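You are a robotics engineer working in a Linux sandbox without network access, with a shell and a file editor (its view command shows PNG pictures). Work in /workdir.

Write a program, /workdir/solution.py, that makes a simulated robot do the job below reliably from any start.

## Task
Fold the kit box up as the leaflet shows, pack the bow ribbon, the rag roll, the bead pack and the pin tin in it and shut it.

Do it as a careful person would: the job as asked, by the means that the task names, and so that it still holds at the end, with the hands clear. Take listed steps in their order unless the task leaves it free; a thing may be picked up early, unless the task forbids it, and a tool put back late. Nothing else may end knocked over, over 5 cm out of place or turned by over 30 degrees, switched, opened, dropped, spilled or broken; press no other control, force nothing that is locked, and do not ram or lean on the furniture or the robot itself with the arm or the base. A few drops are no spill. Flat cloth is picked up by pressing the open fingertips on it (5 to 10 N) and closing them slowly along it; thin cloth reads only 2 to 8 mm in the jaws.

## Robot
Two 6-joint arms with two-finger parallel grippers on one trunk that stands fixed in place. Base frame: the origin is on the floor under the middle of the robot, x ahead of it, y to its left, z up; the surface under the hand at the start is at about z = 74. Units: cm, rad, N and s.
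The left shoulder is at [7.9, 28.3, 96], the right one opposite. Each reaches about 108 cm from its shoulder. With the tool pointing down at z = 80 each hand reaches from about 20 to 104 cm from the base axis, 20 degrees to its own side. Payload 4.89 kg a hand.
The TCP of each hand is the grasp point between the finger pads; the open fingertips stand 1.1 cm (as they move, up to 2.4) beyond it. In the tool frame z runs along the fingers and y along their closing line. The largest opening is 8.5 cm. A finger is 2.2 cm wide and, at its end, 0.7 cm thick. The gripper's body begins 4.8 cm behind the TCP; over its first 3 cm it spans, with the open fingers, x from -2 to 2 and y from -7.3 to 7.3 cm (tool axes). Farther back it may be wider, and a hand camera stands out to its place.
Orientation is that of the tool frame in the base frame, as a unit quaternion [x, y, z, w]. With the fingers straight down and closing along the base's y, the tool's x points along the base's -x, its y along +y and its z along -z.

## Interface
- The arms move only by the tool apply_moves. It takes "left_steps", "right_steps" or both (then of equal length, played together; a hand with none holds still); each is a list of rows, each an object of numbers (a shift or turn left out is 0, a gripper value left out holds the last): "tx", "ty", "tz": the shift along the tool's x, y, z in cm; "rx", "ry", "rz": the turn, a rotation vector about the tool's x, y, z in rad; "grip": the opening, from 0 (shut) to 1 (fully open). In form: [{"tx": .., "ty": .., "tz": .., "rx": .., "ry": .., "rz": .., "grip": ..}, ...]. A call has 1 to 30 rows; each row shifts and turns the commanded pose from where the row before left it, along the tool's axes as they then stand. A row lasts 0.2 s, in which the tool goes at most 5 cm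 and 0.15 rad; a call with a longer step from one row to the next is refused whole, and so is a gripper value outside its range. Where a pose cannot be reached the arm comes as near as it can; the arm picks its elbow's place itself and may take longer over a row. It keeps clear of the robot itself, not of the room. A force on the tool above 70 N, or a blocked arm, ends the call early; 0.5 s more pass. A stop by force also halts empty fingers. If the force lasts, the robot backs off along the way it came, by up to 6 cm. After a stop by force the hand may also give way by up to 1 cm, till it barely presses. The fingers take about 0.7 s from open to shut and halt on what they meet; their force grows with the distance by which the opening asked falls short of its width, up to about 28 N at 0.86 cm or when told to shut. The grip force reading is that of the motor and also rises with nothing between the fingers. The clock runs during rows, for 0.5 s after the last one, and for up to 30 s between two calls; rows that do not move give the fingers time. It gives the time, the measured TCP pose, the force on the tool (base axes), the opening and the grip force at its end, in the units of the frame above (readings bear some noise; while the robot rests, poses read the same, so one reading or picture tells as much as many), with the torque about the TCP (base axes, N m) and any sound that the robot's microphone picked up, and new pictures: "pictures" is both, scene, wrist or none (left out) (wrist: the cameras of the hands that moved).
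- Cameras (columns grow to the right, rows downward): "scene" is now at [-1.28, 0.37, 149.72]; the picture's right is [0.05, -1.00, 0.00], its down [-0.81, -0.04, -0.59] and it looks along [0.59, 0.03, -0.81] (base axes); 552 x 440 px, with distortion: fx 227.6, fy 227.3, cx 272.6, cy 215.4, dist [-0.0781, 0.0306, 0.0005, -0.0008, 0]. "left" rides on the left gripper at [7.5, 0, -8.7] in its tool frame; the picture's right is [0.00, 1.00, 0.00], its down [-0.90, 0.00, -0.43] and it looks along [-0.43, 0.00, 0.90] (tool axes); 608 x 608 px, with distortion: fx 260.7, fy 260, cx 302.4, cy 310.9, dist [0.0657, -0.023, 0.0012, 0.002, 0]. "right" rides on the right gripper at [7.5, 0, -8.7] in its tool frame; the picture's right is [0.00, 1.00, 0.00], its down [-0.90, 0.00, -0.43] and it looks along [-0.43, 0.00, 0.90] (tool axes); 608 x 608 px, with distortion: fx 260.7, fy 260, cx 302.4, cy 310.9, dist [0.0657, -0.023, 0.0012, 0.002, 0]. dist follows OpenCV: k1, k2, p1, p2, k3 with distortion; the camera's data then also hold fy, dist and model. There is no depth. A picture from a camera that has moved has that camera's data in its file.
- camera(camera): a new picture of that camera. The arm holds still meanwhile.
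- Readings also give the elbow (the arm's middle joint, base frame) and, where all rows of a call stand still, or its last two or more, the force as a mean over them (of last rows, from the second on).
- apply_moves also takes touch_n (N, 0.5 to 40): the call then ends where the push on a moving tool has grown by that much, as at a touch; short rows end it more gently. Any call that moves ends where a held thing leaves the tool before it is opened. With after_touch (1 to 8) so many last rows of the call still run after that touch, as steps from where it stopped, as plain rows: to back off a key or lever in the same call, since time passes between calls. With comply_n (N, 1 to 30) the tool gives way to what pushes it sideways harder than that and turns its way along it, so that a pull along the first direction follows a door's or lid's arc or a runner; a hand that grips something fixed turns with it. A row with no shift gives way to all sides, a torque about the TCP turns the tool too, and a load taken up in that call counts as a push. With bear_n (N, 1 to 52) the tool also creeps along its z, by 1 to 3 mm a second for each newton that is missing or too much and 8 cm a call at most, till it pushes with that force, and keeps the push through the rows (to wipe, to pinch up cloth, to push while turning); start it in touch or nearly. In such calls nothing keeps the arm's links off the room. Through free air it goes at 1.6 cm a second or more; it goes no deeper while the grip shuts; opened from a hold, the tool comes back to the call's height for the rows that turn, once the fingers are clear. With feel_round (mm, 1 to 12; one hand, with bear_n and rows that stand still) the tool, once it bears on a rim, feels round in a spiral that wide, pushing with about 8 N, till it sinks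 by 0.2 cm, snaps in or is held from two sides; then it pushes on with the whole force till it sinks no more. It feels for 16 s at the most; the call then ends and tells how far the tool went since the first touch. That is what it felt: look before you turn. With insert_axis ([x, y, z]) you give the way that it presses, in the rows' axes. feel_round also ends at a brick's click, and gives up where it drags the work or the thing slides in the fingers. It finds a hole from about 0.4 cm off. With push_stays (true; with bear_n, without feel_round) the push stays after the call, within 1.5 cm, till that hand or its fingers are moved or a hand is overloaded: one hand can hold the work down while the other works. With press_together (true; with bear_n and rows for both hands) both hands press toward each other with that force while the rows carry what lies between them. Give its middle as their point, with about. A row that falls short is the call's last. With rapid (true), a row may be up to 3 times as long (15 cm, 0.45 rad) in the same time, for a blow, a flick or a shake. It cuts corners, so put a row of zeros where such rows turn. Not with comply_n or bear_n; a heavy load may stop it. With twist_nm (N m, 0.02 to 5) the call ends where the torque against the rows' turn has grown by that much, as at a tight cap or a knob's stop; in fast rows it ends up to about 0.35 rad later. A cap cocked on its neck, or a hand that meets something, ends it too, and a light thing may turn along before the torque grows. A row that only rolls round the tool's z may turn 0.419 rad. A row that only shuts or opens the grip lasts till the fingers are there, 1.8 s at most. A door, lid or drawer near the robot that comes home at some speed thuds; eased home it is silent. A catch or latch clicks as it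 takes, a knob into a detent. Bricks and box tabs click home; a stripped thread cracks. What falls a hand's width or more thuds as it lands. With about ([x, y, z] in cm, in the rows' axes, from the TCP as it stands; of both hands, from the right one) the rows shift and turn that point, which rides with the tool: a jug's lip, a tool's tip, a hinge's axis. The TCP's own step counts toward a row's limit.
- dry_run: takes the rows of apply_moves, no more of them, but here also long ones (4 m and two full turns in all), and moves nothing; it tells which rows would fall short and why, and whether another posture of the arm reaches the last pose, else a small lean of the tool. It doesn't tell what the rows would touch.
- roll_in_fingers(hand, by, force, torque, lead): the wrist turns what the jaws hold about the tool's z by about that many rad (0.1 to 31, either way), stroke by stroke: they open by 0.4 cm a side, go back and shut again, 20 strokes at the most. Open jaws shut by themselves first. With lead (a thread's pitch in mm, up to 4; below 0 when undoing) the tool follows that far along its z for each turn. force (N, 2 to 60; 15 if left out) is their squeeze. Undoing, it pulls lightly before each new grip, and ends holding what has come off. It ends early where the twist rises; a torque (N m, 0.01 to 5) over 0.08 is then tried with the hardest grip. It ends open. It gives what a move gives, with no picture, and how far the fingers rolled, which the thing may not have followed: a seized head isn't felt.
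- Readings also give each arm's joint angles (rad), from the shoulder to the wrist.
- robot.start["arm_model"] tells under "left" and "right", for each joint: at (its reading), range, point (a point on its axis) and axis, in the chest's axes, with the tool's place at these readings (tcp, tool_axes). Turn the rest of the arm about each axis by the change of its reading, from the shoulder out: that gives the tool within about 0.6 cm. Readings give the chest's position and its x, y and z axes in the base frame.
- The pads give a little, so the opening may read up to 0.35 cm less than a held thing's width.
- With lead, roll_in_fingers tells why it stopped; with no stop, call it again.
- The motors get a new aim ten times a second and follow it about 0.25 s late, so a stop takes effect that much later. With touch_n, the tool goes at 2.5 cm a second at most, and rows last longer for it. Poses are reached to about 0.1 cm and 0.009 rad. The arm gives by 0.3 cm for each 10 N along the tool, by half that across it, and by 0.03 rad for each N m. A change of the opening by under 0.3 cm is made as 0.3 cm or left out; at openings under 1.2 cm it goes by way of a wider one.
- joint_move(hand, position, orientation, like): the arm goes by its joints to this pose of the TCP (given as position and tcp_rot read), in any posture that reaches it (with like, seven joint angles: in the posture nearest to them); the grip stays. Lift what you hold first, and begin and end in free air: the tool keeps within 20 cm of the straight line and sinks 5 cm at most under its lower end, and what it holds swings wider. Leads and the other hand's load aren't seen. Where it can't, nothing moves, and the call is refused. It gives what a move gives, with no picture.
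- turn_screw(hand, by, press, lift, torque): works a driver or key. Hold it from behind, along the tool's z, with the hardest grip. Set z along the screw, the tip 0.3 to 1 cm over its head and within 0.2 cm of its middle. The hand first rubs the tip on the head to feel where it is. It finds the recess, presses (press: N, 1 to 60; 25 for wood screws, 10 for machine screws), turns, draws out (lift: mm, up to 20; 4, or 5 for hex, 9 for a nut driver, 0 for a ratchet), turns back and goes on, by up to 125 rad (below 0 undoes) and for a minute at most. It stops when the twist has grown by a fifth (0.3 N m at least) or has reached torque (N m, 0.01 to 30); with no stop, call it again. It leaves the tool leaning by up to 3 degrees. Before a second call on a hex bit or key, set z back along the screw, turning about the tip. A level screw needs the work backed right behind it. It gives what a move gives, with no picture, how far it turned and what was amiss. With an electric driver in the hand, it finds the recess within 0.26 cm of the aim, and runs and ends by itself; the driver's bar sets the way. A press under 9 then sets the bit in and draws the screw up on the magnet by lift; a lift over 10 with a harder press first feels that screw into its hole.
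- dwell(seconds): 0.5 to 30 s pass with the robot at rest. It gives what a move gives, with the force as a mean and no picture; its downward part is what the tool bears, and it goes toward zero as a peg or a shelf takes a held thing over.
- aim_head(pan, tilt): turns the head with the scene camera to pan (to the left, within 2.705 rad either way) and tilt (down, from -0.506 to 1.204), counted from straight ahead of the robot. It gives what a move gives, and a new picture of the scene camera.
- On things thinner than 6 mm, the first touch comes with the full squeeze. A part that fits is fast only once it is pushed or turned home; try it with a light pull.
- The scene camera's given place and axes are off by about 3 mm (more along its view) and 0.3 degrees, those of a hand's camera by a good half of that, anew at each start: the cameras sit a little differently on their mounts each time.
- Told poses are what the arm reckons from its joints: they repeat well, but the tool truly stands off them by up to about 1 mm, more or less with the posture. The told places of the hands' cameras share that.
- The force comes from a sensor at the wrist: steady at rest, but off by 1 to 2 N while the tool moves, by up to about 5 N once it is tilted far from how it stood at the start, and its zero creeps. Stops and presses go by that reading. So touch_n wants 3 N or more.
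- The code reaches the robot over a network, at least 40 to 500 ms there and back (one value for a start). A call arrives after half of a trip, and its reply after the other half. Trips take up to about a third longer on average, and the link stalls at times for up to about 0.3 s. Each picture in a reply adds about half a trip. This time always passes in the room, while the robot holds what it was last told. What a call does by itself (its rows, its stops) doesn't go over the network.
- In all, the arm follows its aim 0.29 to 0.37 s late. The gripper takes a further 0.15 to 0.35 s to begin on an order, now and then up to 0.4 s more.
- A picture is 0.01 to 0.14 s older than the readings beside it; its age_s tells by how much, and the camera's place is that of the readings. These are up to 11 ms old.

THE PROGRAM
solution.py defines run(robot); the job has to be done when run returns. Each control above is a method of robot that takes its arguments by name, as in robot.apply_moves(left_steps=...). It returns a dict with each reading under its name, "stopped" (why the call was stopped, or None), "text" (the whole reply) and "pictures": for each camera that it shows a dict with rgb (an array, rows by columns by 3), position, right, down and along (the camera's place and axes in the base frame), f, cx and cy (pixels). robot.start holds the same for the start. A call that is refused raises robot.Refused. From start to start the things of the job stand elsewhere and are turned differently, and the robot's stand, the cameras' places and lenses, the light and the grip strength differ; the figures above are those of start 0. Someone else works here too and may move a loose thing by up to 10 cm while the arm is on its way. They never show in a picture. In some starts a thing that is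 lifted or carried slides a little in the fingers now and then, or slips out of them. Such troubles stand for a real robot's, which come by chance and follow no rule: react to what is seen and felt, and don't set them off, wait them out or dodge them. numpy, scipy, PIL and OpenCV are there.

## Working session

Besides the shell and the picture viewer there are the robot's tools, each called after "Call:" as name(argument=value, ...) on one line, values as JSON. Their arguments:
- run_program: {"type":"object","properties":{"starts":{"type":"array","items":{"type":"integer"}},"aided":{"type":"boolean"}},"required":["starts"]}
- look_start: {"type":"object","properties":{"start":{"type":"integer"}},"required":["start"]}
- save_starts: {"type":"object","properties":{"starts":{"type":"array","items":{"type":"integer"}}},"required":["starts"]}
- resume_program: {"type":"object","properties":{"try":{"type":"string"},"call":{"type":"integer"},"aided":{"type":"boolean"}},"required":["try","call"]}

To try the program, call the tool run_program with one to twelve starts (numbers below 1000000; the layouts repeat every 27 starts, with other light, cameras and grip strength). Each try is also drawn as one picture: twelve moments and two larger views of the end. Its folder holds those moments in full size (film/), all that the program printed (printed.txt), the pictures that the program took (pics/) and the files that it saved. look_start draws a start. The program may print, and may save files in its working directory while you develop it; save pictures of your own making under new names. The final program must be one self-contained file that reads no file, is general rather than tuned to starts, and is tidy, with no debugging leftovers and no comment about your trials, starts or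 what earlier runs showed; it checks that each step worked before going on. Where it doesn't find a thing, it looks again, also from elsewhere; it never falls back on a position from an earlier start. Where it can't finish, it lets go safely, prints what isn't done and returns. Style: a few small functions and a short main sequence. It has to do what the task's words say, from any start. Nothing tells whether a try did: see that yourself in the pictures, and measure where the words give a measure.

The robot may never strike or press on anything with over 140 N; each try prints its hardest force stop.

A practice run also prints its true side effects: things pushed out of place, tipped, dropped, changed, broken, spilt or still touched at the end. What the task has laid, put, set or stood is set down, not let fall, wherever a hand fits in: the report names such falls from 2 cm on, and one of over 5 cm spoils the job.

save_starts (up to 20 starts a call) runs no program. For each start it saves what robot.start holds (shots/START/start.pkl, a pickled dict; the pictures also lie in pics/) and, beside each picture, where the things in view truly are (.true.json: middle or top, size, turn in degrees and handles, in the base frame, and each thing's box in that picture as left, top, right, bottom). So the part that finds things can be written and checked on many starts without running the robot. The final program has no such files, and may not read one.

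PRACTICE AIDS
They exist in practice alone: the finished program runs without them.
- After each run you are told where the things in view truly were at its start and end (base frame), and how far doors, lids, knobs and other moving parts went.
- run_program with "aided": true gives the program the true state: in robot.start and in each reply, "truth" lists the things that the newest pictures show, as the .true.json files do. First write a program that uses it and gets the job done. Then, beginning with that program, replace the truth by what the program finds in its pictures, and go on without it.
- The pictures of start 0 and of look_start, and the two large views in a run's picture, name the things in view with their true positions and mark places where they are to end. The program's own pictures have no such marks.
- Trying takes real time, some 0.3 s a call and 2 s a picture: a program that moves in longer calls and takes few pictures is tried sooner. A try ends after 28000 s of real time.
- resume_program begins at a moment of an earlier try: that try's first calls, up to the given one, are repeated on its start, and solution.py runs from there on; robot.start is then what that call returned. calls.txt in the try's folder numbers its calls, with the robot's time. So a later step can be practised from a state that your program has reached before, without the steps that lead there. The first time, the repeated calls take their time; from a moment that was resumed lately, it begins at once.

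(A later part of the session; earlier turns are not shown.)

```bash
cd /workdir; cat src/a_geom.py src/c_rig.py
```

```text
"""Fold the kit box, pack the four goods and shut the lid.

Card springs back, so each panel is bent past its place.  After every move the box is measured
again, by fitting a hinged model of it to the edges in the hands' pictures.  Units: cm, degrees, N.
"""
import contextlib
import itertools
import re
from collections import namedtuple

import cv2
import numpy as np
from scipy import ndimage
from scipy.linalg import block_diag
from scipy.spatial import ConvexHull, cKDTree
from scipy.spatial.distance import cdist
from scipy.spatial.transform import Rotation

X, Y, Z = np.eye(3)
TABLE = 74.0
NOTHING = np.zeros((1, 3)) - 99
SIDE = {'left': 1, 'right': -1}
OTHER = {'left': 'right', 'right': 'left'}


class Failed(Exception):
    """A step cannot be done."""


# ---------------------------------------------------------------- geometry
# A place is (origin, yaw).  A pose is (point between the fingertips, tool axes, opening).

def sin(a):
    return np.sin(np.radians(a))


def cos(a):
    return np.cos(np.radians(a))


def norm(v):
    return np.linalg.norm(v, axis=-1)


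def unit(v):
    return v / np.maximum(norm(v), 1e-9)[..., None]


def rot(axis, angle):
    x, y, z = axis
    k = np.array([[0, -z, y], [z, 0, -x], [-y, x, 0]])
    return np.eye(3) + sin(angle) * k + (1 - cos(angle)) * k @ k


def heading(angle):
    return cos(angle) * X + sin(angle) * Y


def placed(points, place):
    return points @ rot(Z, place[1]).T + place[0]


def unplaced(points, place):
    return (points - place[0]) @ rot(Z, place[1])


def inverse(place):
    return unplaced(np.zeros(3), place), -place[1]


def carried(poses, R, t):
    return [(R @ tip + t, R @ axes, gap) for tip, axes, gap in poses]


def posed(poses, place):
    return carried(poses, rot(Z, place[1]), place[0])


def upright(x):
    """Tool axes with the fingers down and the camera toward x."""
    return np.column_stack([x, (x[1], -x[0], 0), -Z])


def tip_length(gap):
    """How far the fingertips stand beyond the TCP."""
    return 0.96 * np.sqrt(5.715 ** 2 - (gap / 2 - 0.49) ** 2) - 3.042


def shifted(pose, by):
    return pose[0] + by, pose[1], pose[2]


def raised(pose, by):
    return shifted(pose, by * Z)


def backed(pose, by):
    return shifted(pose, -by * pose[1][:, 2])


def gaping(pose, gap):
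    return pose[0], pose[1], gap


def turned(pose, point, axis, angle):
    R = rot(axis, angle)
    return point + R @ (pose[0] - point), R @ pose[1], pose[2]


def stack(poses):
    return tuple(np.array(part, float) for part in zip(*poses))


def between(keys, n):
    """n even steps from each key to the next, without the first key."""
    keys = np.array(keys, float)
    return [state for a, b in zip(keys, keys[1:]) for state in np.linspace(a, b, n + 1)[1:]]


def rectangle(x0, x1, y0, y1, z=0.0):
    return np.array([[x0, y0, z], [x1, y0, z], [x1, y1, z], [x0, y1, z]], float)


def trace(outline, step):
    """Points along a closed outline, with its direction at each."""
    points, ways = [], []
    for a, b in zip(outline, np.roll(outline, -1, 0)):
        n = max(1, round(norm(b - a) / step))
        points += [a + (b - a) * (i + 0.5) / n for i in range(n)]
        ways += [unit(b - a)] * n
    return np.array(points), np.array(ways)


def sheet(outline, step=0.8):
    """Points all over a convex outline."""
    middle, rim = outline.mean(0), np.r_[outline, trace(outline, step)[0]]
    return np.concatenate([middle + k * (rim - middle) for k in (1, 0.75, 0.5, 0.25)])


def depth_inside(outline, points):
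    """How far points lie within a convex outline, seen from above."""
    sides = ConvexHull(outline[:, :2]).equations
    return -(points[..., :2] @ sides[:, :2].T + sides[:, 2]).max(-1)


# ---------------------------------------------------------------- the arms

# Spheres of the hand: x, y, z in the tool's axes, radius, and how y follows the opening.
FINGER = [(0, 0.3, 1.3, 0.8, 0.5), (0, 0.5, -0.3, 1.0, 0.5), (0, 1.3, -2.6, 1.5, 0.47),
          (0, 3.2, -4.6, 1.6, 0.33), (0, 5.0, -6.5, 1.6, 0.14), (0, 2.2, -9.0, 2.5, 0.25)]
HAND = np.array([(x, s * y, z, r, s * k) for x, y, z, r, k in FINGER for s in (1, -1)]
                + [(0, 0, -6.8, 2.4, 0), (8.5, 0, -10.2, 2.2, 0), (5.3, 0, -11.7, 1.4, 0), (-3.8, 0, -10.4, 2.4, 0)]
                + [(0, 0, z, 4.1, 0) for z in (-13, -16.5, -20, -24, -28)])
RADII = np.r_[HAND[:, 3], 4.3, 5.0, 4.3, 4.3, 4.3, 5.0, [4.6] * 8, [6.2] * 9]
TIPS, WRIST, UPPER_ARM = slice(0, 4), slice(0, 23), slice(38, None)
STAND = np.array([(16, y, z) for y in range(-58, 59, 2) for z in (72, 76, 80)]
                 + [(-8, 0, z) + r * heading(a) for a in range(0, 360, 30)
                    for z, r in [(z, 5) for z in range(84, 140, 4)] + [(142, 10), (148, 10)]], float)


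def shoulder(hand):
    return np.array([6.0, 42.0 * SIDE[hand], 96.0])


def wrist_axes(hand, tip, z, gap):
    """Wrist centre, normal of the arm's plane and axis of the fifth joint."""
    w = tip - (24.2 + tip_length(gap))[:, None] * z
    v = w - shoulder(hand)
    a = np.arctan2(v[:, 1], v[:, 0]) + np.arcsin(np.clip(13.4 * SIDE[hand] / norm(v[:, :2]), -1, 1))
    n = np.column_stack([-np.sin(a), np.cos(a), 0 * a])
    return w, n, unit(np.cross(z, n))


def wrist_roll(hand, tip, R, gap):
    e = wrist_axes(hand, tip, R[:, :, 2], gap)[2]
    return np.arctan2((e * R[:, :, 1]).sum(1), -(e * R[:, :, 0]).sum(1))


def arm_spheres(hand, poses):
    """Sphere centres from the fingertips to the shoulder, and the room left in the joints."""
    tip, R, gap = stack(poses)
    z, home = R[:, :, 2], shoulder(hand)
    local = np.repeat(HAND[None, :, :3], len(tip), 0)
    local[:, :, 1] += gap[:, None] * HAND[:, 4]
    local[:, :, 2] -= np.where(HAND[:, 2] > -5, 2.4, tip_length(gap)[:, None])
    w, n, e = wrist_axes(hand, tip, z, gap)
    inward = -SIDE[hand] * n
    wrist = w - 10 * e - 12.7 * inward
    v = wrist - 0.7 * inward - home
    far = norm(v)
    along = np.clip((far ** 2 + 42.5 ** 2 - 39.2 ** 2) / (2 * far), -42.5, 42.5)
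    elbow = home + unit(v) * along[:, None] + np.cross(unit(v), n) * np.sqrt(42.5 ** 2 - along ** 2)[:, None]
    links = [w - 6.5 * e, w - 13 * e] + [wrist + k * inward for k in (10, 5.5, 1, -3)]
    links += [wrist + (elbow - wrist) * t for t in np.linspace(0.12, 0.88, 8)]
    links += [elbow, elbow + 7 * inward] + [elbow + (home - elbow) * t + 13.8 * inward for t in np.linspace(0, 1, 6)]
    centres = np.concatenate([tip[:, None] + local @ R.transpose(0, 2, 1), np.stack(links + [home + 0 * w], 1)], 1)
    own = norm(centres[:, WRIST, None] - centres[:, None, UPPER_ARM]) - RADII[WRIST, None] - RADII[UPPER_ARM]
    return centres, np.min([81.0 - far, far - 17, norm((w - home)[:, :2]) - 20, own.min((1, 2)) - 1,
                            20 * (2.98 - np.abs(wrist_roll(hand, tip, R, gap))), 20 * (0.9 - np.abs((z * n).sum(1)))], 0)


def apart(a, b):
    """For each pose of one arm, its least distance from all poses of the other."""
    gaps = cdist(a.reshape(-1, 3), b.reshape(-1, 3)) - np.tile(RADII, len(a))[:, None] - np.tile(RADII, len(b))
    return gaps.reshape(len(a), -1).min(1)


def blend(hand, a, b):
    """Poses after a up to b, swinging round the shoulder and rolling the wrist the way that its joint allows."""
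    tip, R, gap = stack([a, b])
    roll, v = wrist_roll(hand, tip, R, gap), tip - shoulder(hand)
    swing = np.degrees(np.arctan2(v[:, 1], v[:, 0]))
    ends = [np.r_[s, f, p @ rot(Z, s), axes[:, 2] @ rot(Z, s)] for s, f, p, axes in zip(swing, roll, v, R)]
    turn = abs(roll[1] - roll[0]) + np.radians(abs(swing[1] - swing[0])) + norm(R[1, :, 2] - R[0, :, 2])
    states = np.array(between(ends, 1 + int(max(norm(tip[1] - tip[0]) / 3, turn / 0.12))))
    tips, z = (np.array([rot(Z, s[0]) @ s[k:k + 3] for s in states]) for k in (2, 5))
    tips, z, gaps = tips + shoulder(hand), unit(z), np.full(len(z), gap[1])
    back = -wrist_axes(hand, tips, z, gaps)[2]
    x = np.cos(states[:, 1:2]) * back + np.sin(states[:, 1:2]) * np.cross(z, back)
    return list(zip(tips, np.stack([x, np.cross(z, x), z], 2), gaps))[:-1] + [b]


# ---------------------------------------------------------------- the box
# Box frame: z up from the table, y toward the lid, the origin under the middle of the base.

Panel = namedtuple('Panel', 'parent crease way outline')


def box_panels():
    """Each panel of the flat blank, with a point on its crease and the way that leads from it."""
    def strip(half, y0, y1):
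        return [(-half, y0), (-half, y1), (half, y1), (half, y0)]
    panels = {'base': (None, (0, 0), Y, strip(10.15, -9.16, 9.16)),
              'front': ('base', (0, -9.16), -Y, strip(10.3, -9.16, -14.46)),
              'top': ('front', (0, -14.46), -Y, strip(9.85, -14.46, -15.14)),
              'inner': ('top', (0, -15.14), -Y, [(-9.85, -15.14), (-9.6, -20.3), (9.6, -20.3), (9.85, -15.14)]),
              'back': ('base', (0, 9.16), Y, strip(10.15, 9.16, 14.45)),
              'lid': ('back', (0, 14.45), Y, strip(9.7, 14.45, 31.75)),
              'flap': ('lid', (0, 31.75), Y, [(-9.3, 31.75), (-8.05, 36.25), (8.05, 36.25), (9.3, 31.75)])}
    wing = [(9.7, 14.9), (11.45, 15.85), (12.9, 17.55), (14.2, 20.1), (14.2, 29.35), (9.7, 31.15)]
    ear = [(10.45, 8.82), (10.45, 14.8), (14.3, 14.8), (15.3, 12.85), (15.3, 8.82)]
    side = [(10.15, -8.82), (15.5, -8.82), (15.5, 8.82), (10.15, 8.82)]
    for name, s in (('left', -1), ('right', 1)):
        panels[name + ' side'] = ('base', (10.15 * s, 0), s * X, np.multiply(side, (s, 1)))
        panels[name + ' wing'] = ('lid', (9.7 * s, 24.5), s * X, np.multiply(wing, (s, 1)))
        for end, t in (('front', -1), ('back', 1)):
            panels[f'{name} {end} ear'] = (name + ' side', (12.9 * s, 8.82 * t), t * Y, np.multiply(ear, (s, t)))
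    return {name: Panel(parent, np.r_[crease, 0.15], way, np.c_[outline, np.full(len(outline), 0.15)])
            for name, (parent, crease, way, outline) in panels.items()}


PANELS = box_panels()
SHEETS = {name: sheet(panel.outline) for name, panel in PANELS.items()}
SIDES, WINGS = ('left side', 'right side'), ('left wing', 'right wing')
EARS = ('left front ear', 'right front ear', 'left back ear', 'right back ear')
ROLL, LID = ('front', 'top', 'inner'), ('back', 'lid', 'flap') + WINGS
FOOTING = np.r_[rectangle(-8, 8, -6, 7), [16 * Y]]


def family(name):
    """A panel and all that hang on it."""
    return [name] + [n for child, panel in PANELS.items() if panel.parent == name for n in family(child)]


def folded(name, angles):
    """Turn and shift that take a panel from the flat blank to its place in the box frame."""
    parent, crease, way, _ = PANELS[name]
    if parent is None:
        return np.eye(3), np.zeros(3)
    R, t = folded(parent, angles)
    turn = rot((way[1], -way[0], 0), angles[name])
    return R @ turn, R @ (crease - turn @ crease) + t


def on_panel(name, angles, points):
    R, t = folded(name, angles)
    return points @ R.T + t


def locked(angles):
    return abs(angles['front'] - 90) < 5 and sum(angles[name] for name in ROLL) > 260


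def upheld(angles):
    """A standing side is gripped a little farther in than it leans, lest each grip open it more."""
    return {**angles, **{name: min(angles[name] + 5, 90) for name in SIDES if angles[name] > 65}}


def card_points(angles, names=PANELS):
    return np.concatenate([on_panel(name, angles, SHEETS[name]) for name in names])


# ---------------------------------------------------------------- moving and planning

Option = namedtuple('Option', 'cost poses data', defaults=[None])
Rated = namedtuple('Rated', 'score room spheres option')
Choice = namedtuple('Choice', 'score room hand job other')


class Task:
    """The ways to do a step: options for one hand, and maybe pins for the other, all in the box frame.

    The touched panels are no obstacles for the working fingers, the held ones for neither hand.  The footing
    needs the table under it, and tips holds the box's own turn and shift at each pose.
    """

    def __init__(self, angles, jobs, pins=(), touched=(), held=(), footing=FOOTING, hands=tuple(SIDE), tips=()):
        self.jobs, self.pins, self.footing, self.hands, self.tips = jobs, pins, footing, hands, tips
        self.card, self.untouched = (standing(card_points(angles, [n for n in PANELS if n not in skip]), tips)
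                                     for skip in (held, (*held, *touched)))


def standing(points, all_of_them=False):
    return cKDTree(np.r_[NOTHING, points if all_of_them else points[points[:, 2] > 0.8]])


def parking(hand, swing):
    way = heading(swing * SIDE[hand])
    return shoulder(hand) + 44 * way + 9 * Z, upright(-way), 8.5


class Cell:
    """The robot with its commanded poses, and what is known of the box and the things round it."""

    def __init__(self, robot):
        self.robot, self.reply, self.dice, self.unseen, self.clicks = robot, robot.start, np.random.default_rng(0), {}, 0
        self.aim = {hand: self.measured(hand) for hand in SIDE}
        self.mounts, self.trust = {camera: np.zeros(6) for camera in ('scene', *SIDE)}, np.eye(12) / 0.18 ** 2
        self.place, self.board, self.angles = (TABLE * Z, 0.0), None, dict.fromkeys(PANELS, 0.0)
        self.table, self.fixtures, self.things, self.goods = rectangle(-200, 200, -200, 200), cKDTree(STAND), {}, {}

    def measured(self, hand):
        R = Rotation.from_quat(self.reply[hand + '_tcp_rot']).as_matrix()
        gap = float(np.clip(self.reply[hand + '_finger_gap'], 0, 8.5))
        return self.reply[hand + '_position'] + tip_length(gap) * R[:, 2], R, gap

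    def force(self, hand):
        return np.array(self.reply[hand + '_wrist_force'], float)

    def avoid(self, **things):
        """Note the points of things that the arms keep clear of."""
        self.things.update(things)
        self.fixtures = cKDTree(np.concatenate([STAND, *self.things.values()]))

    def view(self, camera):
        self.reply = {**self.reply, **self.robot.camera(camera=camera)}
        return self.shown(camera)

    def shown(self, camera):
        arms = np.concatenate([arm_spheres(hand, [self.measured(hand)])[0][0] for hand in SIDE])
        return View(camera, self.reply['pictures'][camera], arms, self.mounts[camera])

    def wait(self, seconds):
        self.reply = self.robot.dwell(seconds=seconds)

    def rows(self, hand, poses, step):
        """Rows for apply_moves, each with the number of the pose that it leads to."""
        for k, ((tip0, R0, gap0), (tip1, R1, gap1)) in enumerate(zip([self.aim[hand]] + poses, poses)):
            shift = tip1 - tip_length(gap1) * R1[:, 2] - tip0 + tip_length(gap0) * R0[:, 2]
            turn = Rotation.from_matrix(R0.T @ R1).as_rotvec()
            n = 1 + int(max(norm(shift) / step, norm(turn) / 0.145))
            for i in range(n):
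                axes = R0 @ Rotation.from_rotvec(turn * i / n).as_matrix()
                values = np.r_[axes.T @ shift / n, turn / n, gap1 / 8.5]
                yield k, dict(zip(('tx', 'ty', 'tz', 'rx', 'ry', 'rz', 'grip'), map(float, values)))

    def move(self, hand, poses, step=4.5, holding=False, **options):
        """Go through poses of the base frame; tells whether the last one was reached."""
        numbers, rows = zip(*self.rows(hand, poses, step))
        for i in range(0, len(rows), 30):
            self.reply = self.robot.apply_moves(**{hand + '_steps': list(rows[i:i + 30])}, **options)
            self.clicks += self.reply['text'].count('click')
            done = not self.reply['stopped'] and 'out of reach' not in self.reply['text']
            if not done:
                break
        if done and 'bear_n' not in options:
            self.aim[hand] = poses[-1]
            return True
        tip, R, gap = self.measured(hand)
        self.aim[hand] = tip + (tip_length(poses[-1][2]) - tip_length(gap)) * R[:, 2], R, poses[-1][2]
        lost = re.search(r'row (\d+).*left the tool', self.reply['text'])
        if lost and not holding:
            return self.move(hand, poses[numbers[min(i + int(lost[1]), len(rows) - 1)]:], step, **options)
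        return done

    def work(self, hand, poses, step=4.5, **options):
        """Go through poses of the box frame; tells whether the last one was reached."""
        return self.move(hand, posed(poses, self.place), step, **options)

    def room(self, hand, poses, place, card, untouched, tips=(), load=0.0):
        """Spheres of the arm at poses of the base frame, and at each pose its least margin."""
        spheres, joints = arm_spheres(hand, poses)
        local = unplaced(spheres, place)
        for k, (R, t) in enumerate(tips):
            local[k::len(tips)] = (local[k::len(tips)] - t) @ R
        sizes, heights = RADII.copy(), spheres[..., 2] - TABLE
        sizes[TIPS] += load - 1
        things = self.fixtures.query(spheres, distance_upper_bound=9)[0] - sizes
        walls = np.hstack([tree.query(part, distance_upper_bound=7.5)[0]
                           for tree, part in zip((untouched, card), np.split(local, [2 * len(FINGER)], 1))]) - sizes
        brink = np.where(heights[:, TIPS] < 1.5, depth_inside(self.table, spheres[:, TIPS]) - 1, 9)
        return spheres, np.min([joints, things.min(1), 3 * walls.min(1), 3 * (heights - sizes)[:, TIPS.stop:].min(1), brink.min(1)], 0)

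    def route(self, hand, goal, load=0.0):
        """Poses that lead through free air to a pose of the base frame, or None."""
        start, card = self.aim[hand], standing(card_points(self.angles))
        other = arm_spheres(OTHER[hand], [self.aim[OTHER[hand]]])[0]
        spheres, room = self.room(hand, [goal], self.place, card, card, load=load)
        if apart(spheres, other)[0] < 0.5 or room[0] < -1:
            return None
        dice, best = self.dice, (-0.7, None)
        for attempt in range(250):
            stops = [start, goal]
            if attempt:
                direct, spread = [start] + blend(hand, start, goal), 3 + attempt / 12
                at = np.sort(dice.choice([0, 0, 0.25, 0.5, 0.75, 1, 1], dice.integers(1, 3)))
                lift = spread * dice.uniform(-0.3, 1.3) * Z
                stops[1:1] = [shifted(direct[round(t * (len(direct) - 1))], lift + dice.normal(0, spread / 2, 3) * [1, 1, 0])
                              for t in at]
            path = [pose for a, b in zip(stops, stops[1:]) for pose in blend(hand, a, b) + [b]]
            spheres, room = self.room(hand, [start] + path, self.place, card, card, load=load)
            room = np.minimum(room, apart(spheres, other) - 1)
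            gone = np.r_[0, np.cumsum(norm(np.diff(spheres, axis=0)).max(1))]
            wanted = np.min([room[0] + gone / 8, room[-1] + (gone[-1] - gone) / 8, 0 * gone + 2], 0)
            best = max(best, ((room - wanted).min(), path), key=lambda item: item[0])
            if best[0] > -0.15:
                break
        return best[1]

    def travel(self, hand, goal):
        """Go through free air to a pose of the base frame; the other arm makes way if it has to."""
        path, other = self.route(hand, goal), OTHER[hand]
        nearby = [shifted(self.aim[other], by + 12 * SIDE[other] * k * Y) for k in (1, 0) for by in (8 * Z, 18 * Z, 10 * (X + Z))]
        for aside in [parking(other, swing) for swing in (25, 55, 85, 115)] + nearby:
            if path is None:
                way = self.route(other, aside)
                path = way and self.move(other, way) and self.route(hand, goal) or None
        if path is None or not self.move(hand, path + [goal] * 2):
            raise Failed(f'the {hand} arm finds no free way')

    def ranked(self, hand, options, place, card, untouched, tips=()):
        if not options:
            return []
        poses = posed([pose for option in options for pose in option.poses], place)
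        spheres, room = self.room(hand, poses, place, card, untouched, tips)
        wraps = np.abs(np.diff(wrist_roll(hand, *stack(poses)).reshape(len(options), -1))).max(1, initial=0) > np.pi
        rooms = room.reshape(len(options), -1).min(1) - 9 * wraps
        rated = [Rated(min(room, 2.5) - option.cost, room, s, option)
                 for option, s, room in zip(options, np.split(spheres, len(options)), rooms) if room > -1]
        return sorted(rated, key=lambda item: -item.score)

    def idle(self, hand, place, n):
        """Options for a hand with nothing to do: stay, or swing aside."""
        poses = [self.aim[hand]] + [parking(hand, swing) for swing in (25, 55, 85, 115)]
        return [Option(0.05 * k, posed([pose], inverse(place)) * n) for k, pose in enumerate(poses)]

    def choose(self, task, place):
        """The hand, its job and the other hand's part with the most room all round."""
        best = Choice(-9, -9, None, None, None)
        support = 9 if task.footing is None else depth_inside(self.table, placed(task.footing, place)).min() + 1
        for hand in task.hands if support > -1 else ():
            jobs = self.ranked(hand, task.jobs, place, task.card, task.untouched, task.tips)
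            others = jobs and self.ranked(OTHER[hand], task.pins or self.idle(OTHER[hand], place, len(task.tips) or 1),
                                          place, task.card, task.card, task.tips)
            for job, other in itertools.product(jobs[:30], others[:200]):
                room, cost = min(job.room, other.room, support, 2.5), job.option.cost + other.option.cost
                if room - cost > best.score:
                    room = min(room, apart(job.spheres, other.spheres).min() - (1 if task.pins else 3))
                    best = max(best, Choice(room - cost, room, hand, job.option, other.option), key=lambda item: item.score)
        return best

    def bring(self, choice):
        """Take both hands to the first poses of their parts."""
        if choice.room < -0.3:
            raise Failed('there is no room for the hands')
        for hand, option in [(OTHER[choice.hand], choice.other), (choice.hand, choice.job)] * 2:
            goal = posed(option.poses[:1], self.place)[0]
            if norm(goal[0] - self.aim[hand][0]) + np.abs(goal[1] - self.aim[hand][1]).max() + abs(goal[2] - self.aim[hand][2]) > 0.01:
                self.travel(hand, goal)
```

```bash
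cd /workdir; cat src/d_fit.py src/d_look.py src/g_main.py
```

```text
# ---------------------------------------------------------------- measuring the box

def flat_lines(name):
    """Points on both rims of a panel's cut edges, each with its direction and the normals of the faces that meet there."""
    points, ways = trace(PANELS[name].outline, 0.8)
    out = np.cross(ways, Z)
    out *= np.sign(((points - points.mean(0)) * out).sum(1, keepdims=True))
    creases = [panel for key, panel in PANELS.items() if name in (key, panel.parent)]
    cut = np.all([np.abs((points - panel.crease) @ panel.way) > 0.05 for panel in creases], 0) & (name != 'base')
    return np.concatenate([np.stack([points + 0.15 * face, ways, out, face + 0 * out], 1)[cut] for face in (Z, -Z)])


def crease_lines(name, angle):
    """The like for the outside and the inside of a well bent crease, in the axes of the flat parent."""
    _, crease, way, outline = PANELS[name]
    points, _ = trace(outline, 0.8)
    points = points[(np.abs((points - crease) @ way) < 0.05) & (angle > 30)]
    axis = np.cross(way, Z)
    face, inward = rot(axis, angle) @ Z, rot(axis, angle / 2) @ Z
    lines = [(-0.17 * inward, axis, -Z, -face), (0.15 / max(cos(angle / 2), 0.5) * inward, axis, 0 * Z, 0 * Z)]
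    return np.concatenate([points[:, None] * [[1], [0], [0], [0]] + line for line in lines])


HINGES = list(PANELS)[1:]
CUTS = {name: flat_lines(name) for name in PANELS}
HULLS = {name: ConvexHull(panel.outline[:, :2]).equations for name, panel in PANELS.items()}
MOVES = np.array([[name in family(hinge) for hinge in HINGES] for name in PANELS])


def sighted(views, place, angles, names):
    """For each view, the points of the named panels' edges that it should show, their directions and panels."""
    frames = {name: folded(name, angles) for name in PANELS}
    parts = [(name, name, CUTS[name]) for name in names]
    parts += [(PANELS[name].parent, name, crease_lines(name, angles[name])) for name in names if name != 'base']
    lines = np.concatenate([flat @ frames[owner][0].T for owner, _, flat in parts])
    points = lines[:, 0] + np.concatenate([frames[owner][1] + 0 * flat[:, 0] for owner, _, flat in parts])
    owners, mates = (np.concatenate([[list(PANELS).index(part[k])] * len(part[2]) for part in parts]).astype(int) for k in (0, 1))
    inside = norm(lines[:, 2]) == 0
    for view in views:
        eye = unplaced(view.eye, place)
        rays = unit(eye - points)
        seen = (np.einsum('nij,nj->ni', lines[:, 2:], rays).max(1) > 0.1) | inside
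        seen &= np.abs((rays * lines[:, 1]).sum(1)) < 0.95
        for k, (name, (R, t)) in enumerate(frames.items()):
            start, way = (points - t) @ R - 0.15 * Z, rays @ R
            far = -start[:, 2] / np.where(np.abs(way[:, 2]) < 1e-6, 1e-6, way[:, 2])
            within = ((start + far[:, None] * way)[:, :2] @ HULLS[name][:, :2].T + HULLS[name][:, 2]).max(1) < 0.2
            seen &= ~(within & (far > 0) & (inside | (owners != k) & (mates != k)))
        seen[seen] = view.shows(placed(points[seen], place))
        if seen.any():
            yield view, placed(points[seen], place), lines[seen, 1] @ rot(Z, place[1]).T, owners[seen]


def support(views, place, angles, names, spread):
    """For each point of the panels' edges in sight, how well the pictures bear it out."""
    return np.concatenate([[]] + [nearest(*edges(view, points, ways, 4)[:2], spread)[0]
                                  for view, points, ways, _ in sighted(views, place, angles, names)])


def turn_rates(points, slopes, centre, axis):
    """Pixels that lines move for each degree of a turn about an axis."""
    return np.radians(np.cross(points - centre, slopes) @ axis)


def shift_search(views, place, angles, names):
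    """The score and place, within 2.4 cm and 5 degrees, that put the panels' edges best onto those seen."""
    steps = np.array(list(itertools.product(*[np.linspace(-size, size, 17) for size in (2.4, 2.4, 5)])), np.float32)
    scores = -norm(steps * [1, 1, 0.4])
    for view, points, ways, _ in sighted(views, place, angles, names):
        points, ways = points[::3], ways[::3]
        _, strengths, slopes = edges(view, points, ways, 45)
        table = np.max([np.roll(strengths, k, 1) * np.exp(-k * k / 10) for k in range(-5, 6)], 0) - 0.4
        rates = np.c_[slopes[:, :2], turn_rates(points, slopes, place[0], Z)].astype(np.float32)
        scores += np.take_along_axis(table, np.clip(rates @ steps.T + 45.5, 0, 90).astype(int), 1).sum(0)
    best = steps[scores.argmax()]
    return scores.max(), (place[0] + best * [1, 1, 0], place[1] + best[2])


def bent(angles, name, angle):
    """The angles with one crease bent; the inner wall shares its bend with the top strip, and a bent lid keeps its slope."""
    trial = {**angles, name: angle}
    if name == 'inner':
        trial['top'] = angle
    if name == 'back' and angles['lid'] > 5:
        trial['lid'] += angles['back'] - angle
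    return trial


def best_trial(views, place, name, trials, spread):
    """Of pairs of a cost and angles, the angles that put a panel and all that hang on it best onto the edges seen."""
    return max(trials, key=lambda trial: (support(views, place, trial[1], family(name), spread) - 0.45).sum() - trial[0])[1]


def hinge_search(views, place, angles, name, reach=120):
    """Try the bends of one crease that lie within reach."""
    bends = np.arange(-30 if name in EARS else -3, 100 if name in ROLL + LID[:2] else 125, 1.5 if name in LID[:2] else 3)
    costs = 7 * np.abs(bends - angles[name]) / reach
    trials = [(cost, bent(angles, name, angle)) for cost, angle in zip(costs, bends) if cost < 7]
    return best_trial(views, place, name, [(0, angles)] + trials, 2)


def pair_search(views, place, angles, wall, leaf):
    """Try the bends of a wall together with those that the leaf on it can keep."""
    trials = [(0, bent({**angles, wall: a}, leaf, b)) for a in range(2, 96, 4) for b in range(0, min(a + 50, 98), 2)]
    return best_trial(views, place, wall, trials, 3)


def refine(cell, views, place, angles, doubt):
    """Fit the place, the angles and the cameras' mounts; doubt is how far each may be from what was thought."""
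    now = np.r_[place[0][:2], place[1], [angles[name] for name in HINGES], cell.mounts['left'], cell.mounts['right']]
    thought, prior = now.copy(), block_diag(np.diag(1 / np.square(doubt)), cell.trust)
    mounts = dict(cell.mounts)
    for spread in (3, 2.2, 1.6, 1.3, 1.1, 1.1):
        normal, pull = prior.copy(), prior @ (thought - now)
        for view in views:
            view.remount(mounts[view.name])
        for view, points, ways, owners in sighted(views, place, angles, PANELS):
            offsets, strengths, slopes = edges(view, points, ways, 7)
            weights, misses = nearest(offsets, strengths, spread)
            rates = np.zeros((len(points), len(now)))
            rates[:, :3] = np.c_[slopes[:, :2], turn_rates(points, slopes, place[0], Z)]
            for k, name in enumerate(HINGES):
                parent, crease, way, _ = PANELS[name]
                centre, end = placed(on_panel(parent, angles, np.array([crease, crease + np.cross(way, Z)])), place)
                rates[:, 3 + k] = MOVES[owners, k] * turn_rates(points, slopes, centre, end - centre)
            at = len(doubt) + 6 * list(SIDE).index(view.name)
            rates[:, at:at + 6] = -np.c_[slopes @ view.axes.T, turn_rates(points, slopes, view.eye, view.axes.T)]
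            normal += rates.T @ (rates * weights[:, None]) / 40
            pull += rates.T @ (misses * weights) / 40
        now += np.linalg.solve(normal, pull)
        place, angles = (np.r_[now[:2], TABLE], now[2]), {**angles, **dict(zip(HINGES, now[3:]))}
        mounts.update(zip(SIDE, now[-12:].reshape(2, 6)))
    return place, angles, mounts, np.linalg.inv(normal)


def fit(cell, views, expected, starts):
    """The mean support of the edges, and the box's place, angles, the mounts and their covariance."""
    moved = [name for hinge in expected for name in family(hinge)]
    steady = [name for name in PANELS if name not in moved]
    place = max((shift_search(views, start, cell.angles, steady) for start in starts), key=lambda item: item[0])[1]
    fast = SIDES + EARS[:2] + ROLL if locked(cell.angles) and 'inner' not in expected else ()
    pair = next((names for names in (ROLL, LID[:2]) if names[-1] in expected), ())
    doubt, fits = [1, 1, 2] + [8 if name in moved else 0.1 if name in fast else 3 for name in HINGES], []
    for angles in [cell.angles] + ([pair_search(views, place, cell.angles, pair[0], pair[-1])] if pair else []):
        for name in SIDES + EARS + ROLL + LID:
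            if name in expected and name not in pair or name in EARS and name in moved and angles[PANELS[name].parent] > 45:
                angles = hinge_search(views, place, angles, name)
            elif name in SIDES + EARS and name not in fast and angles[name] > 45:
                angles = hinge_search(views, place, angles, name, 21)
        found = refine(cell, views, place, angles, doubt)
        weights = support(views, *found[:2], PANELS, 1.5)
        fits.append(((weights - 0.45).sum(), weights.sum() / (len(weights) + 20), found))
    return max(fits, key=lambda item: item[0])[1:]


def measure(cell, views, expected):
    """Fit the box to the pictures, near its place or else farther round it; tells whether they bear the fit out."""
    origin, yaw = cell.place
    around = [(origin + (x, y, 0), yaw + turn) for x, y, turn in itertools.product(range(-16, 17, 4), range(-16, 17, 4), (-9, 0, 9))]
    for starts in ([cell.place], around):
        score, found = fit(cell, views, expected, starts)
        if score > 0.56:
            cell.place, cell.angles, cell.mounts, covariance = found
            cell.trust = np.linalg.inv(covariance[-12:, -12:])
            return True
    return False


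def unmoved(cell, hand, least=0.5):
    """Whether a glance from where the hand stands shows the box's edges where they were."""
    weights = support([cell.view(hand)], cell.place, cell.angles, PANELS, 2.5)
    return weights.sum() >= least * len(weights)


# ---------------------------------------------------------------- looking

def sight(target, way, slant, roll, far):
    """A pose from which the hand's camera sees a point clear of the fingers."""
    R = rot(Z, way) @ rot(Y, slant) @ upright(heading(roll)) @ rot(Y, 8.5)
    eye = target + far * (sin(slant) * heading(way) + cos(slant) * Z)
    return eye - R @ [7.5, 0, -8.7 - tip_length(8.5)], R, 8.5


def view_from(cell, hand, target, way, far=30, slants=(30, 15)):
    """A picture of a point of the box frame, taken as nearly from that way as an arm allows."""
    now, jobs = cell.aim[hand][1][:, 0] @ rot(Z, cell.place[1]), []
    for turn, slant, roll in itertools.product((0, 30, -30, 60, -60, 90, -90, 180), slants, range(0, 360, 45)):
        pose = sight(np.array(target, float), way + turn, slant, roll, far)
        jobs.append(Option(abs(turn) / 60 + abs(slant - slants[0]) / 20 + norm(pose[1][:, 0] - now) / 3, [pose]))
    for hands in ((hand,), tuple(SIDE)):
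        choice = cell.choose(Task(cell.angles, jobs, hands=hands, footing=None), cell.place)
        if choice.room > 1:
            break
    cell.bring(choice)
    return cell.view(choice.hand)


def look(cell, hand, **expected):
    """Measure the box from two sides; the named panels may have turned to anywhere round the expected angles."""
    loose = {name: cell.angles[name] for name in LID[:3] if cell.angles['lid'] > 5}
    expected = cell.unseen = {**loose, **cell.unseen, **expected}
    cell.angles.update(expected)
    name = ['base', *expected][-1]
    target, way = on_panel(name, cell.angles, PANELS[name].outline.mean(0)), np.degrees(np.arctan2(*PANELS[name].way[1::-1]))
    if 'lid' in expected:
        target, way = on_panel('lid', cell.angles, 22 * Y), 0
    views, slants = [], (45, 30) if 'lid' in expected or expected.get(name, 90) < 36 else (30, 15)
    for attempt, turn in itertools.product(range(4), (0, 180)):
        with contextlib.suppress(Failed):
            views.append(view_from(cell, hand, target if attempt == 0 else 5 * Y, way + turn + 50 * attempt, 30 + 3 * attempt, slants))
        if turn and len(views) > 1 and measure(cell, views, expected):
            cell.unseen = {}
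            return
    raise Failed('the box is not to be seen as it should be')


def note_things(cell, views):
    """Find the blank, the board, the leaflet and the table; tells whether all were clearly seen."""
    score, cell.place, cell.board, leaflet, cell.table = find_things(views)
    cell.avoid(board=placed(sheet(BOARD + 0.9 * Z), cell.board), leaflet=leaflet_points(leaflet), walls=wall_points(cell.table),
               goods=placed(sheet(rectangle(-3, 3, -15.5, 15.5, 3.4)), cell.board))
    return score > 0.7


def survey(cell):
    """Find everything on the table, then measure the blank and how the hands' cameras sit."""
    views, (pan, _) = [cell.shown(camera) for camera in cell.mounts], cell.reply['head pan, tilt']
    for hand in SIDE:
        cell.move(hand, [raised(cell.aim[hand], max(0, TABLE + 31 - cell.aim[hand][0][2]))])
    for swing, turn in ((55, 0), (25, -0.4), (0, 0.4)):
        for hand in SIDE:
            cell.travel(hand, parking(hand, swing))
        cell.reply = cell.robot.aim_head(pan=pan + turn, tilt=0.85)
        views += [cell.view(camera) for camera in (cell.mounts if turn else ['scene'])]
        if note_things(cell, views):
            break
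    else:
        raise Failed('the blank, the goods board or the leaflet is not to be seen')
    near = [view_from(cell, hand, (0, y, 0), way, 34, (20, 35, 50)) for hand in SIDE for y, way in ((-4, 0), (-10, 270), (14, 180))]
    note_things(cell, views + near)
    if not measure(cell, near, {}):
        look(cell, 'right')


# ---------------------------------------------------------------- making room

def sliding(angles, shift, turn):
    """Slide the box by a standing side wall; without a turn, open fingertips on its base will do."""
    walls, grips, jobs = [name for name in SIDES if angles[name] > 70], [], []
    for name, y, camera, lean in itertools.product(walls, (0, 4, -4), (1, -1), (0, 25, -25, 45, -45)):
        _, crease, way, _ = PANELS[name]
        grip = crease + 3 * way + y * Y, rot(Z, lean) @ np.column_stack([camera * Y, np.cross(-way, camera * Y), -way]), 0.0
        grips.append((abs(lean) / 100, carried([grip], *folded(name, upheld(angles)))[0], shift))
    for a, b in itertools.product(range(0, 360, 90), range(0, 360, 30)) if turn == 0 else ():
        grips.append((1, (0.3 * Z + 2.5 * heading(a), upright(heading(b)), 8.0), shift + 0.6 * unit(shift)))
    for cost, grip, by in grips:
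        path, gap = [posed([grip], (t * by, t * turn))[0] for t in np.linspace(0, 1, 12)], max(grip[2], 3)
        jobs.append(Option(cost, [raised(gaping(grip, gap), 7), grip, path[-1], raised(gaping(path[-1], gap), 7)], path))
    tips = [(np.eye(3), 0 * Z)] * 2 + [(rot(Z, turn), shift)] * 2
    return Task(angles, jobs, touched=('base', *walls), footing=None, tips=tips)


def slide(cell, step):
    """Shift and turn the box by a step in its own frame."""
    choice = cell.choose(sliding(cell.angles, step * [1, 1, 0], step[2]), cell.place)
    cell.bring(choice)
    hand, (_, (_, grip, end, clear), path) = choice.hand, choice.job
    if unmoved(cell, hand, 0.4):
        if grip[2] == 0:
            cell.work(hand, [gaping(grip, 3)] + [grip] * 6 + path + [end] + [gaping(end, 3)] * 5, step=1.2)
        else:
            cell.work(hand, [raised(grip, 1.5), grip], step=2)
            cell.work(hand, [grip] * 5 + path, step=1.2, bear_n=14)
        cell.work(hand, [clear], step=2)
        cell.place = stepped(cell.place, step)
    look(cell, hand)


def stepped(place, step):
    return placed(step * [1, 1, 0], place), place[1] + step[2]


def way_free(cell, card, step):
    """Whether the box can slide by a step, on the table and clear of all else."""
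    places = [stepped(cell.place, t * step) for t in np.linspace(1, 0, 8)]
    if depth_inside(cell.table, placed(FOOTING, places[0])).min() < 1:
        return False
    gaps = [cell.fixtures.query(placed(card, place), distance_upper_bound=3)[0].min() for place in places]
    return gaps[0] > 1.5 and min(gaps) > min(gaps[-1], 1.5) - 0.3


def best_slide(cell, tasks):
    """The room for the tasks after the best slide, less the way's cost; and that slide, or None."""
    turns = range(-48, 49, 6) if max(cell.angles[name] for name in SIDES) > 70 else [0]
    steps = np.array(list(itertools.product(range(-24, 25, 2), range(-24, 25, 2), turns)), float)
    costs = norm(steps * [1, 1, 0.3]) / 15
    keep = (costs > 0) & ((costs < 0.7) | (np.sum(steps / [2, 2, 6], 1) % 3 == 0))
    card, best = card_points(cell.angles)[::3], (min(cell.choose(task, cell.place).room for task in tasks) + 0.3, None)
    for cost, step in sorted(zip(costs[keep], steps[keep]), key=lambda item: item[0]):
        score = 1.5 - cost
        if score < best[0]:
            break
        if way_free(cell, card, step):
            for task in tasks:
                score = min(score, cell.choose(task, stepped(cell.place, step)).room - cost) if score > best[0] else score
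            if score > best[0] and cell.choose(sliding(cell.angles, step * [1, 1, 0], step[2]), cell.place).room > 0.2:
                best = score, step
    return best


def make_room(cell, *tasks):
    """Slide the box to where all the tasks have room."""
    for _ in range(4):
        if min(cell.choose(task, cell.place).room for task in tasks) > 0.3:
            return
        step = best_slide(cell, tasks)[1]
        if step is None:
            return
        slide(cell, step)


def approach(cell, task):
    """Bring the hands to a task, and see that the box is still in its place."""
    for least in (0.5, 0.4, 0.3, 0.2):
        make_room(cell, task)
        choice = cell.choose(task, cell.place)
        cell.bring(choice)
        if unmoved(cell, choice.hand, least):
            return choice
        look(cell, choice.hand)
    raise Failed('the box does not stay in its place')


# ---------------------------------------------------------------- the job

def stand_clear(cell):
    """Open both hands and take them away."""
    for hand in SIDE:
        tip, R, gap = cell.aim[hand]
        if tip[2] < TABLE + 20:
            free = tip, R, min(gap + 2, 8.5)
            cell.move(hand, [free] * 4 + [backed(free, 8)], step=2)
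    for hand in SIDE:
        path = cell.route(hand, parking(hand, 25))
        if path:
            cell.move(hand, path)


def persist(cell, step, details):
    """Do a step; after a failure stand back, look again and take it up anew."""
    for tries_left in (2, 1, 0):
        try:
            if tries_left < 2:
                stand_clear(cell)
                if step is not survey:
                    look(cell, 'right')
            return step(cell, *details)
        except (Failed, cell.robot.Refused):
            if not tries_left:
                raise


def run(robot):
    cell = Cell(robot)
    steps = [('find the kit', survey, ()), ('raise the sides', raise_sides, ())]
    steps += [(f'turn the {name} in', fold_ear, (name,)) for name in EARS]
    steps += [('roll the front wall in', roll_in, ())]
    steps += [(f'raise the {name}', fold_up, (name, 88, 146, 0.5, 168)) for name in WINGS]
    steps += [('bend the flap', fold_up, ('flap', 58, 132, 0.5, 0)), ('raise the back wall', tip_over, ('back', 28)),
              ('pack the goods', pack, ()), ('shut the lid', shut_lid, ())]
    for k, (_, step, details) in enumerate(steps):
        try:
            persist(cell, step, details)
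        except (Failed, robot.Refused) as reason:
            print(f'Stopped because {reason}. Not done:', ', '.join(name for name, _, _ in steps[k:]))
            break
    stand_clear(cell)
```

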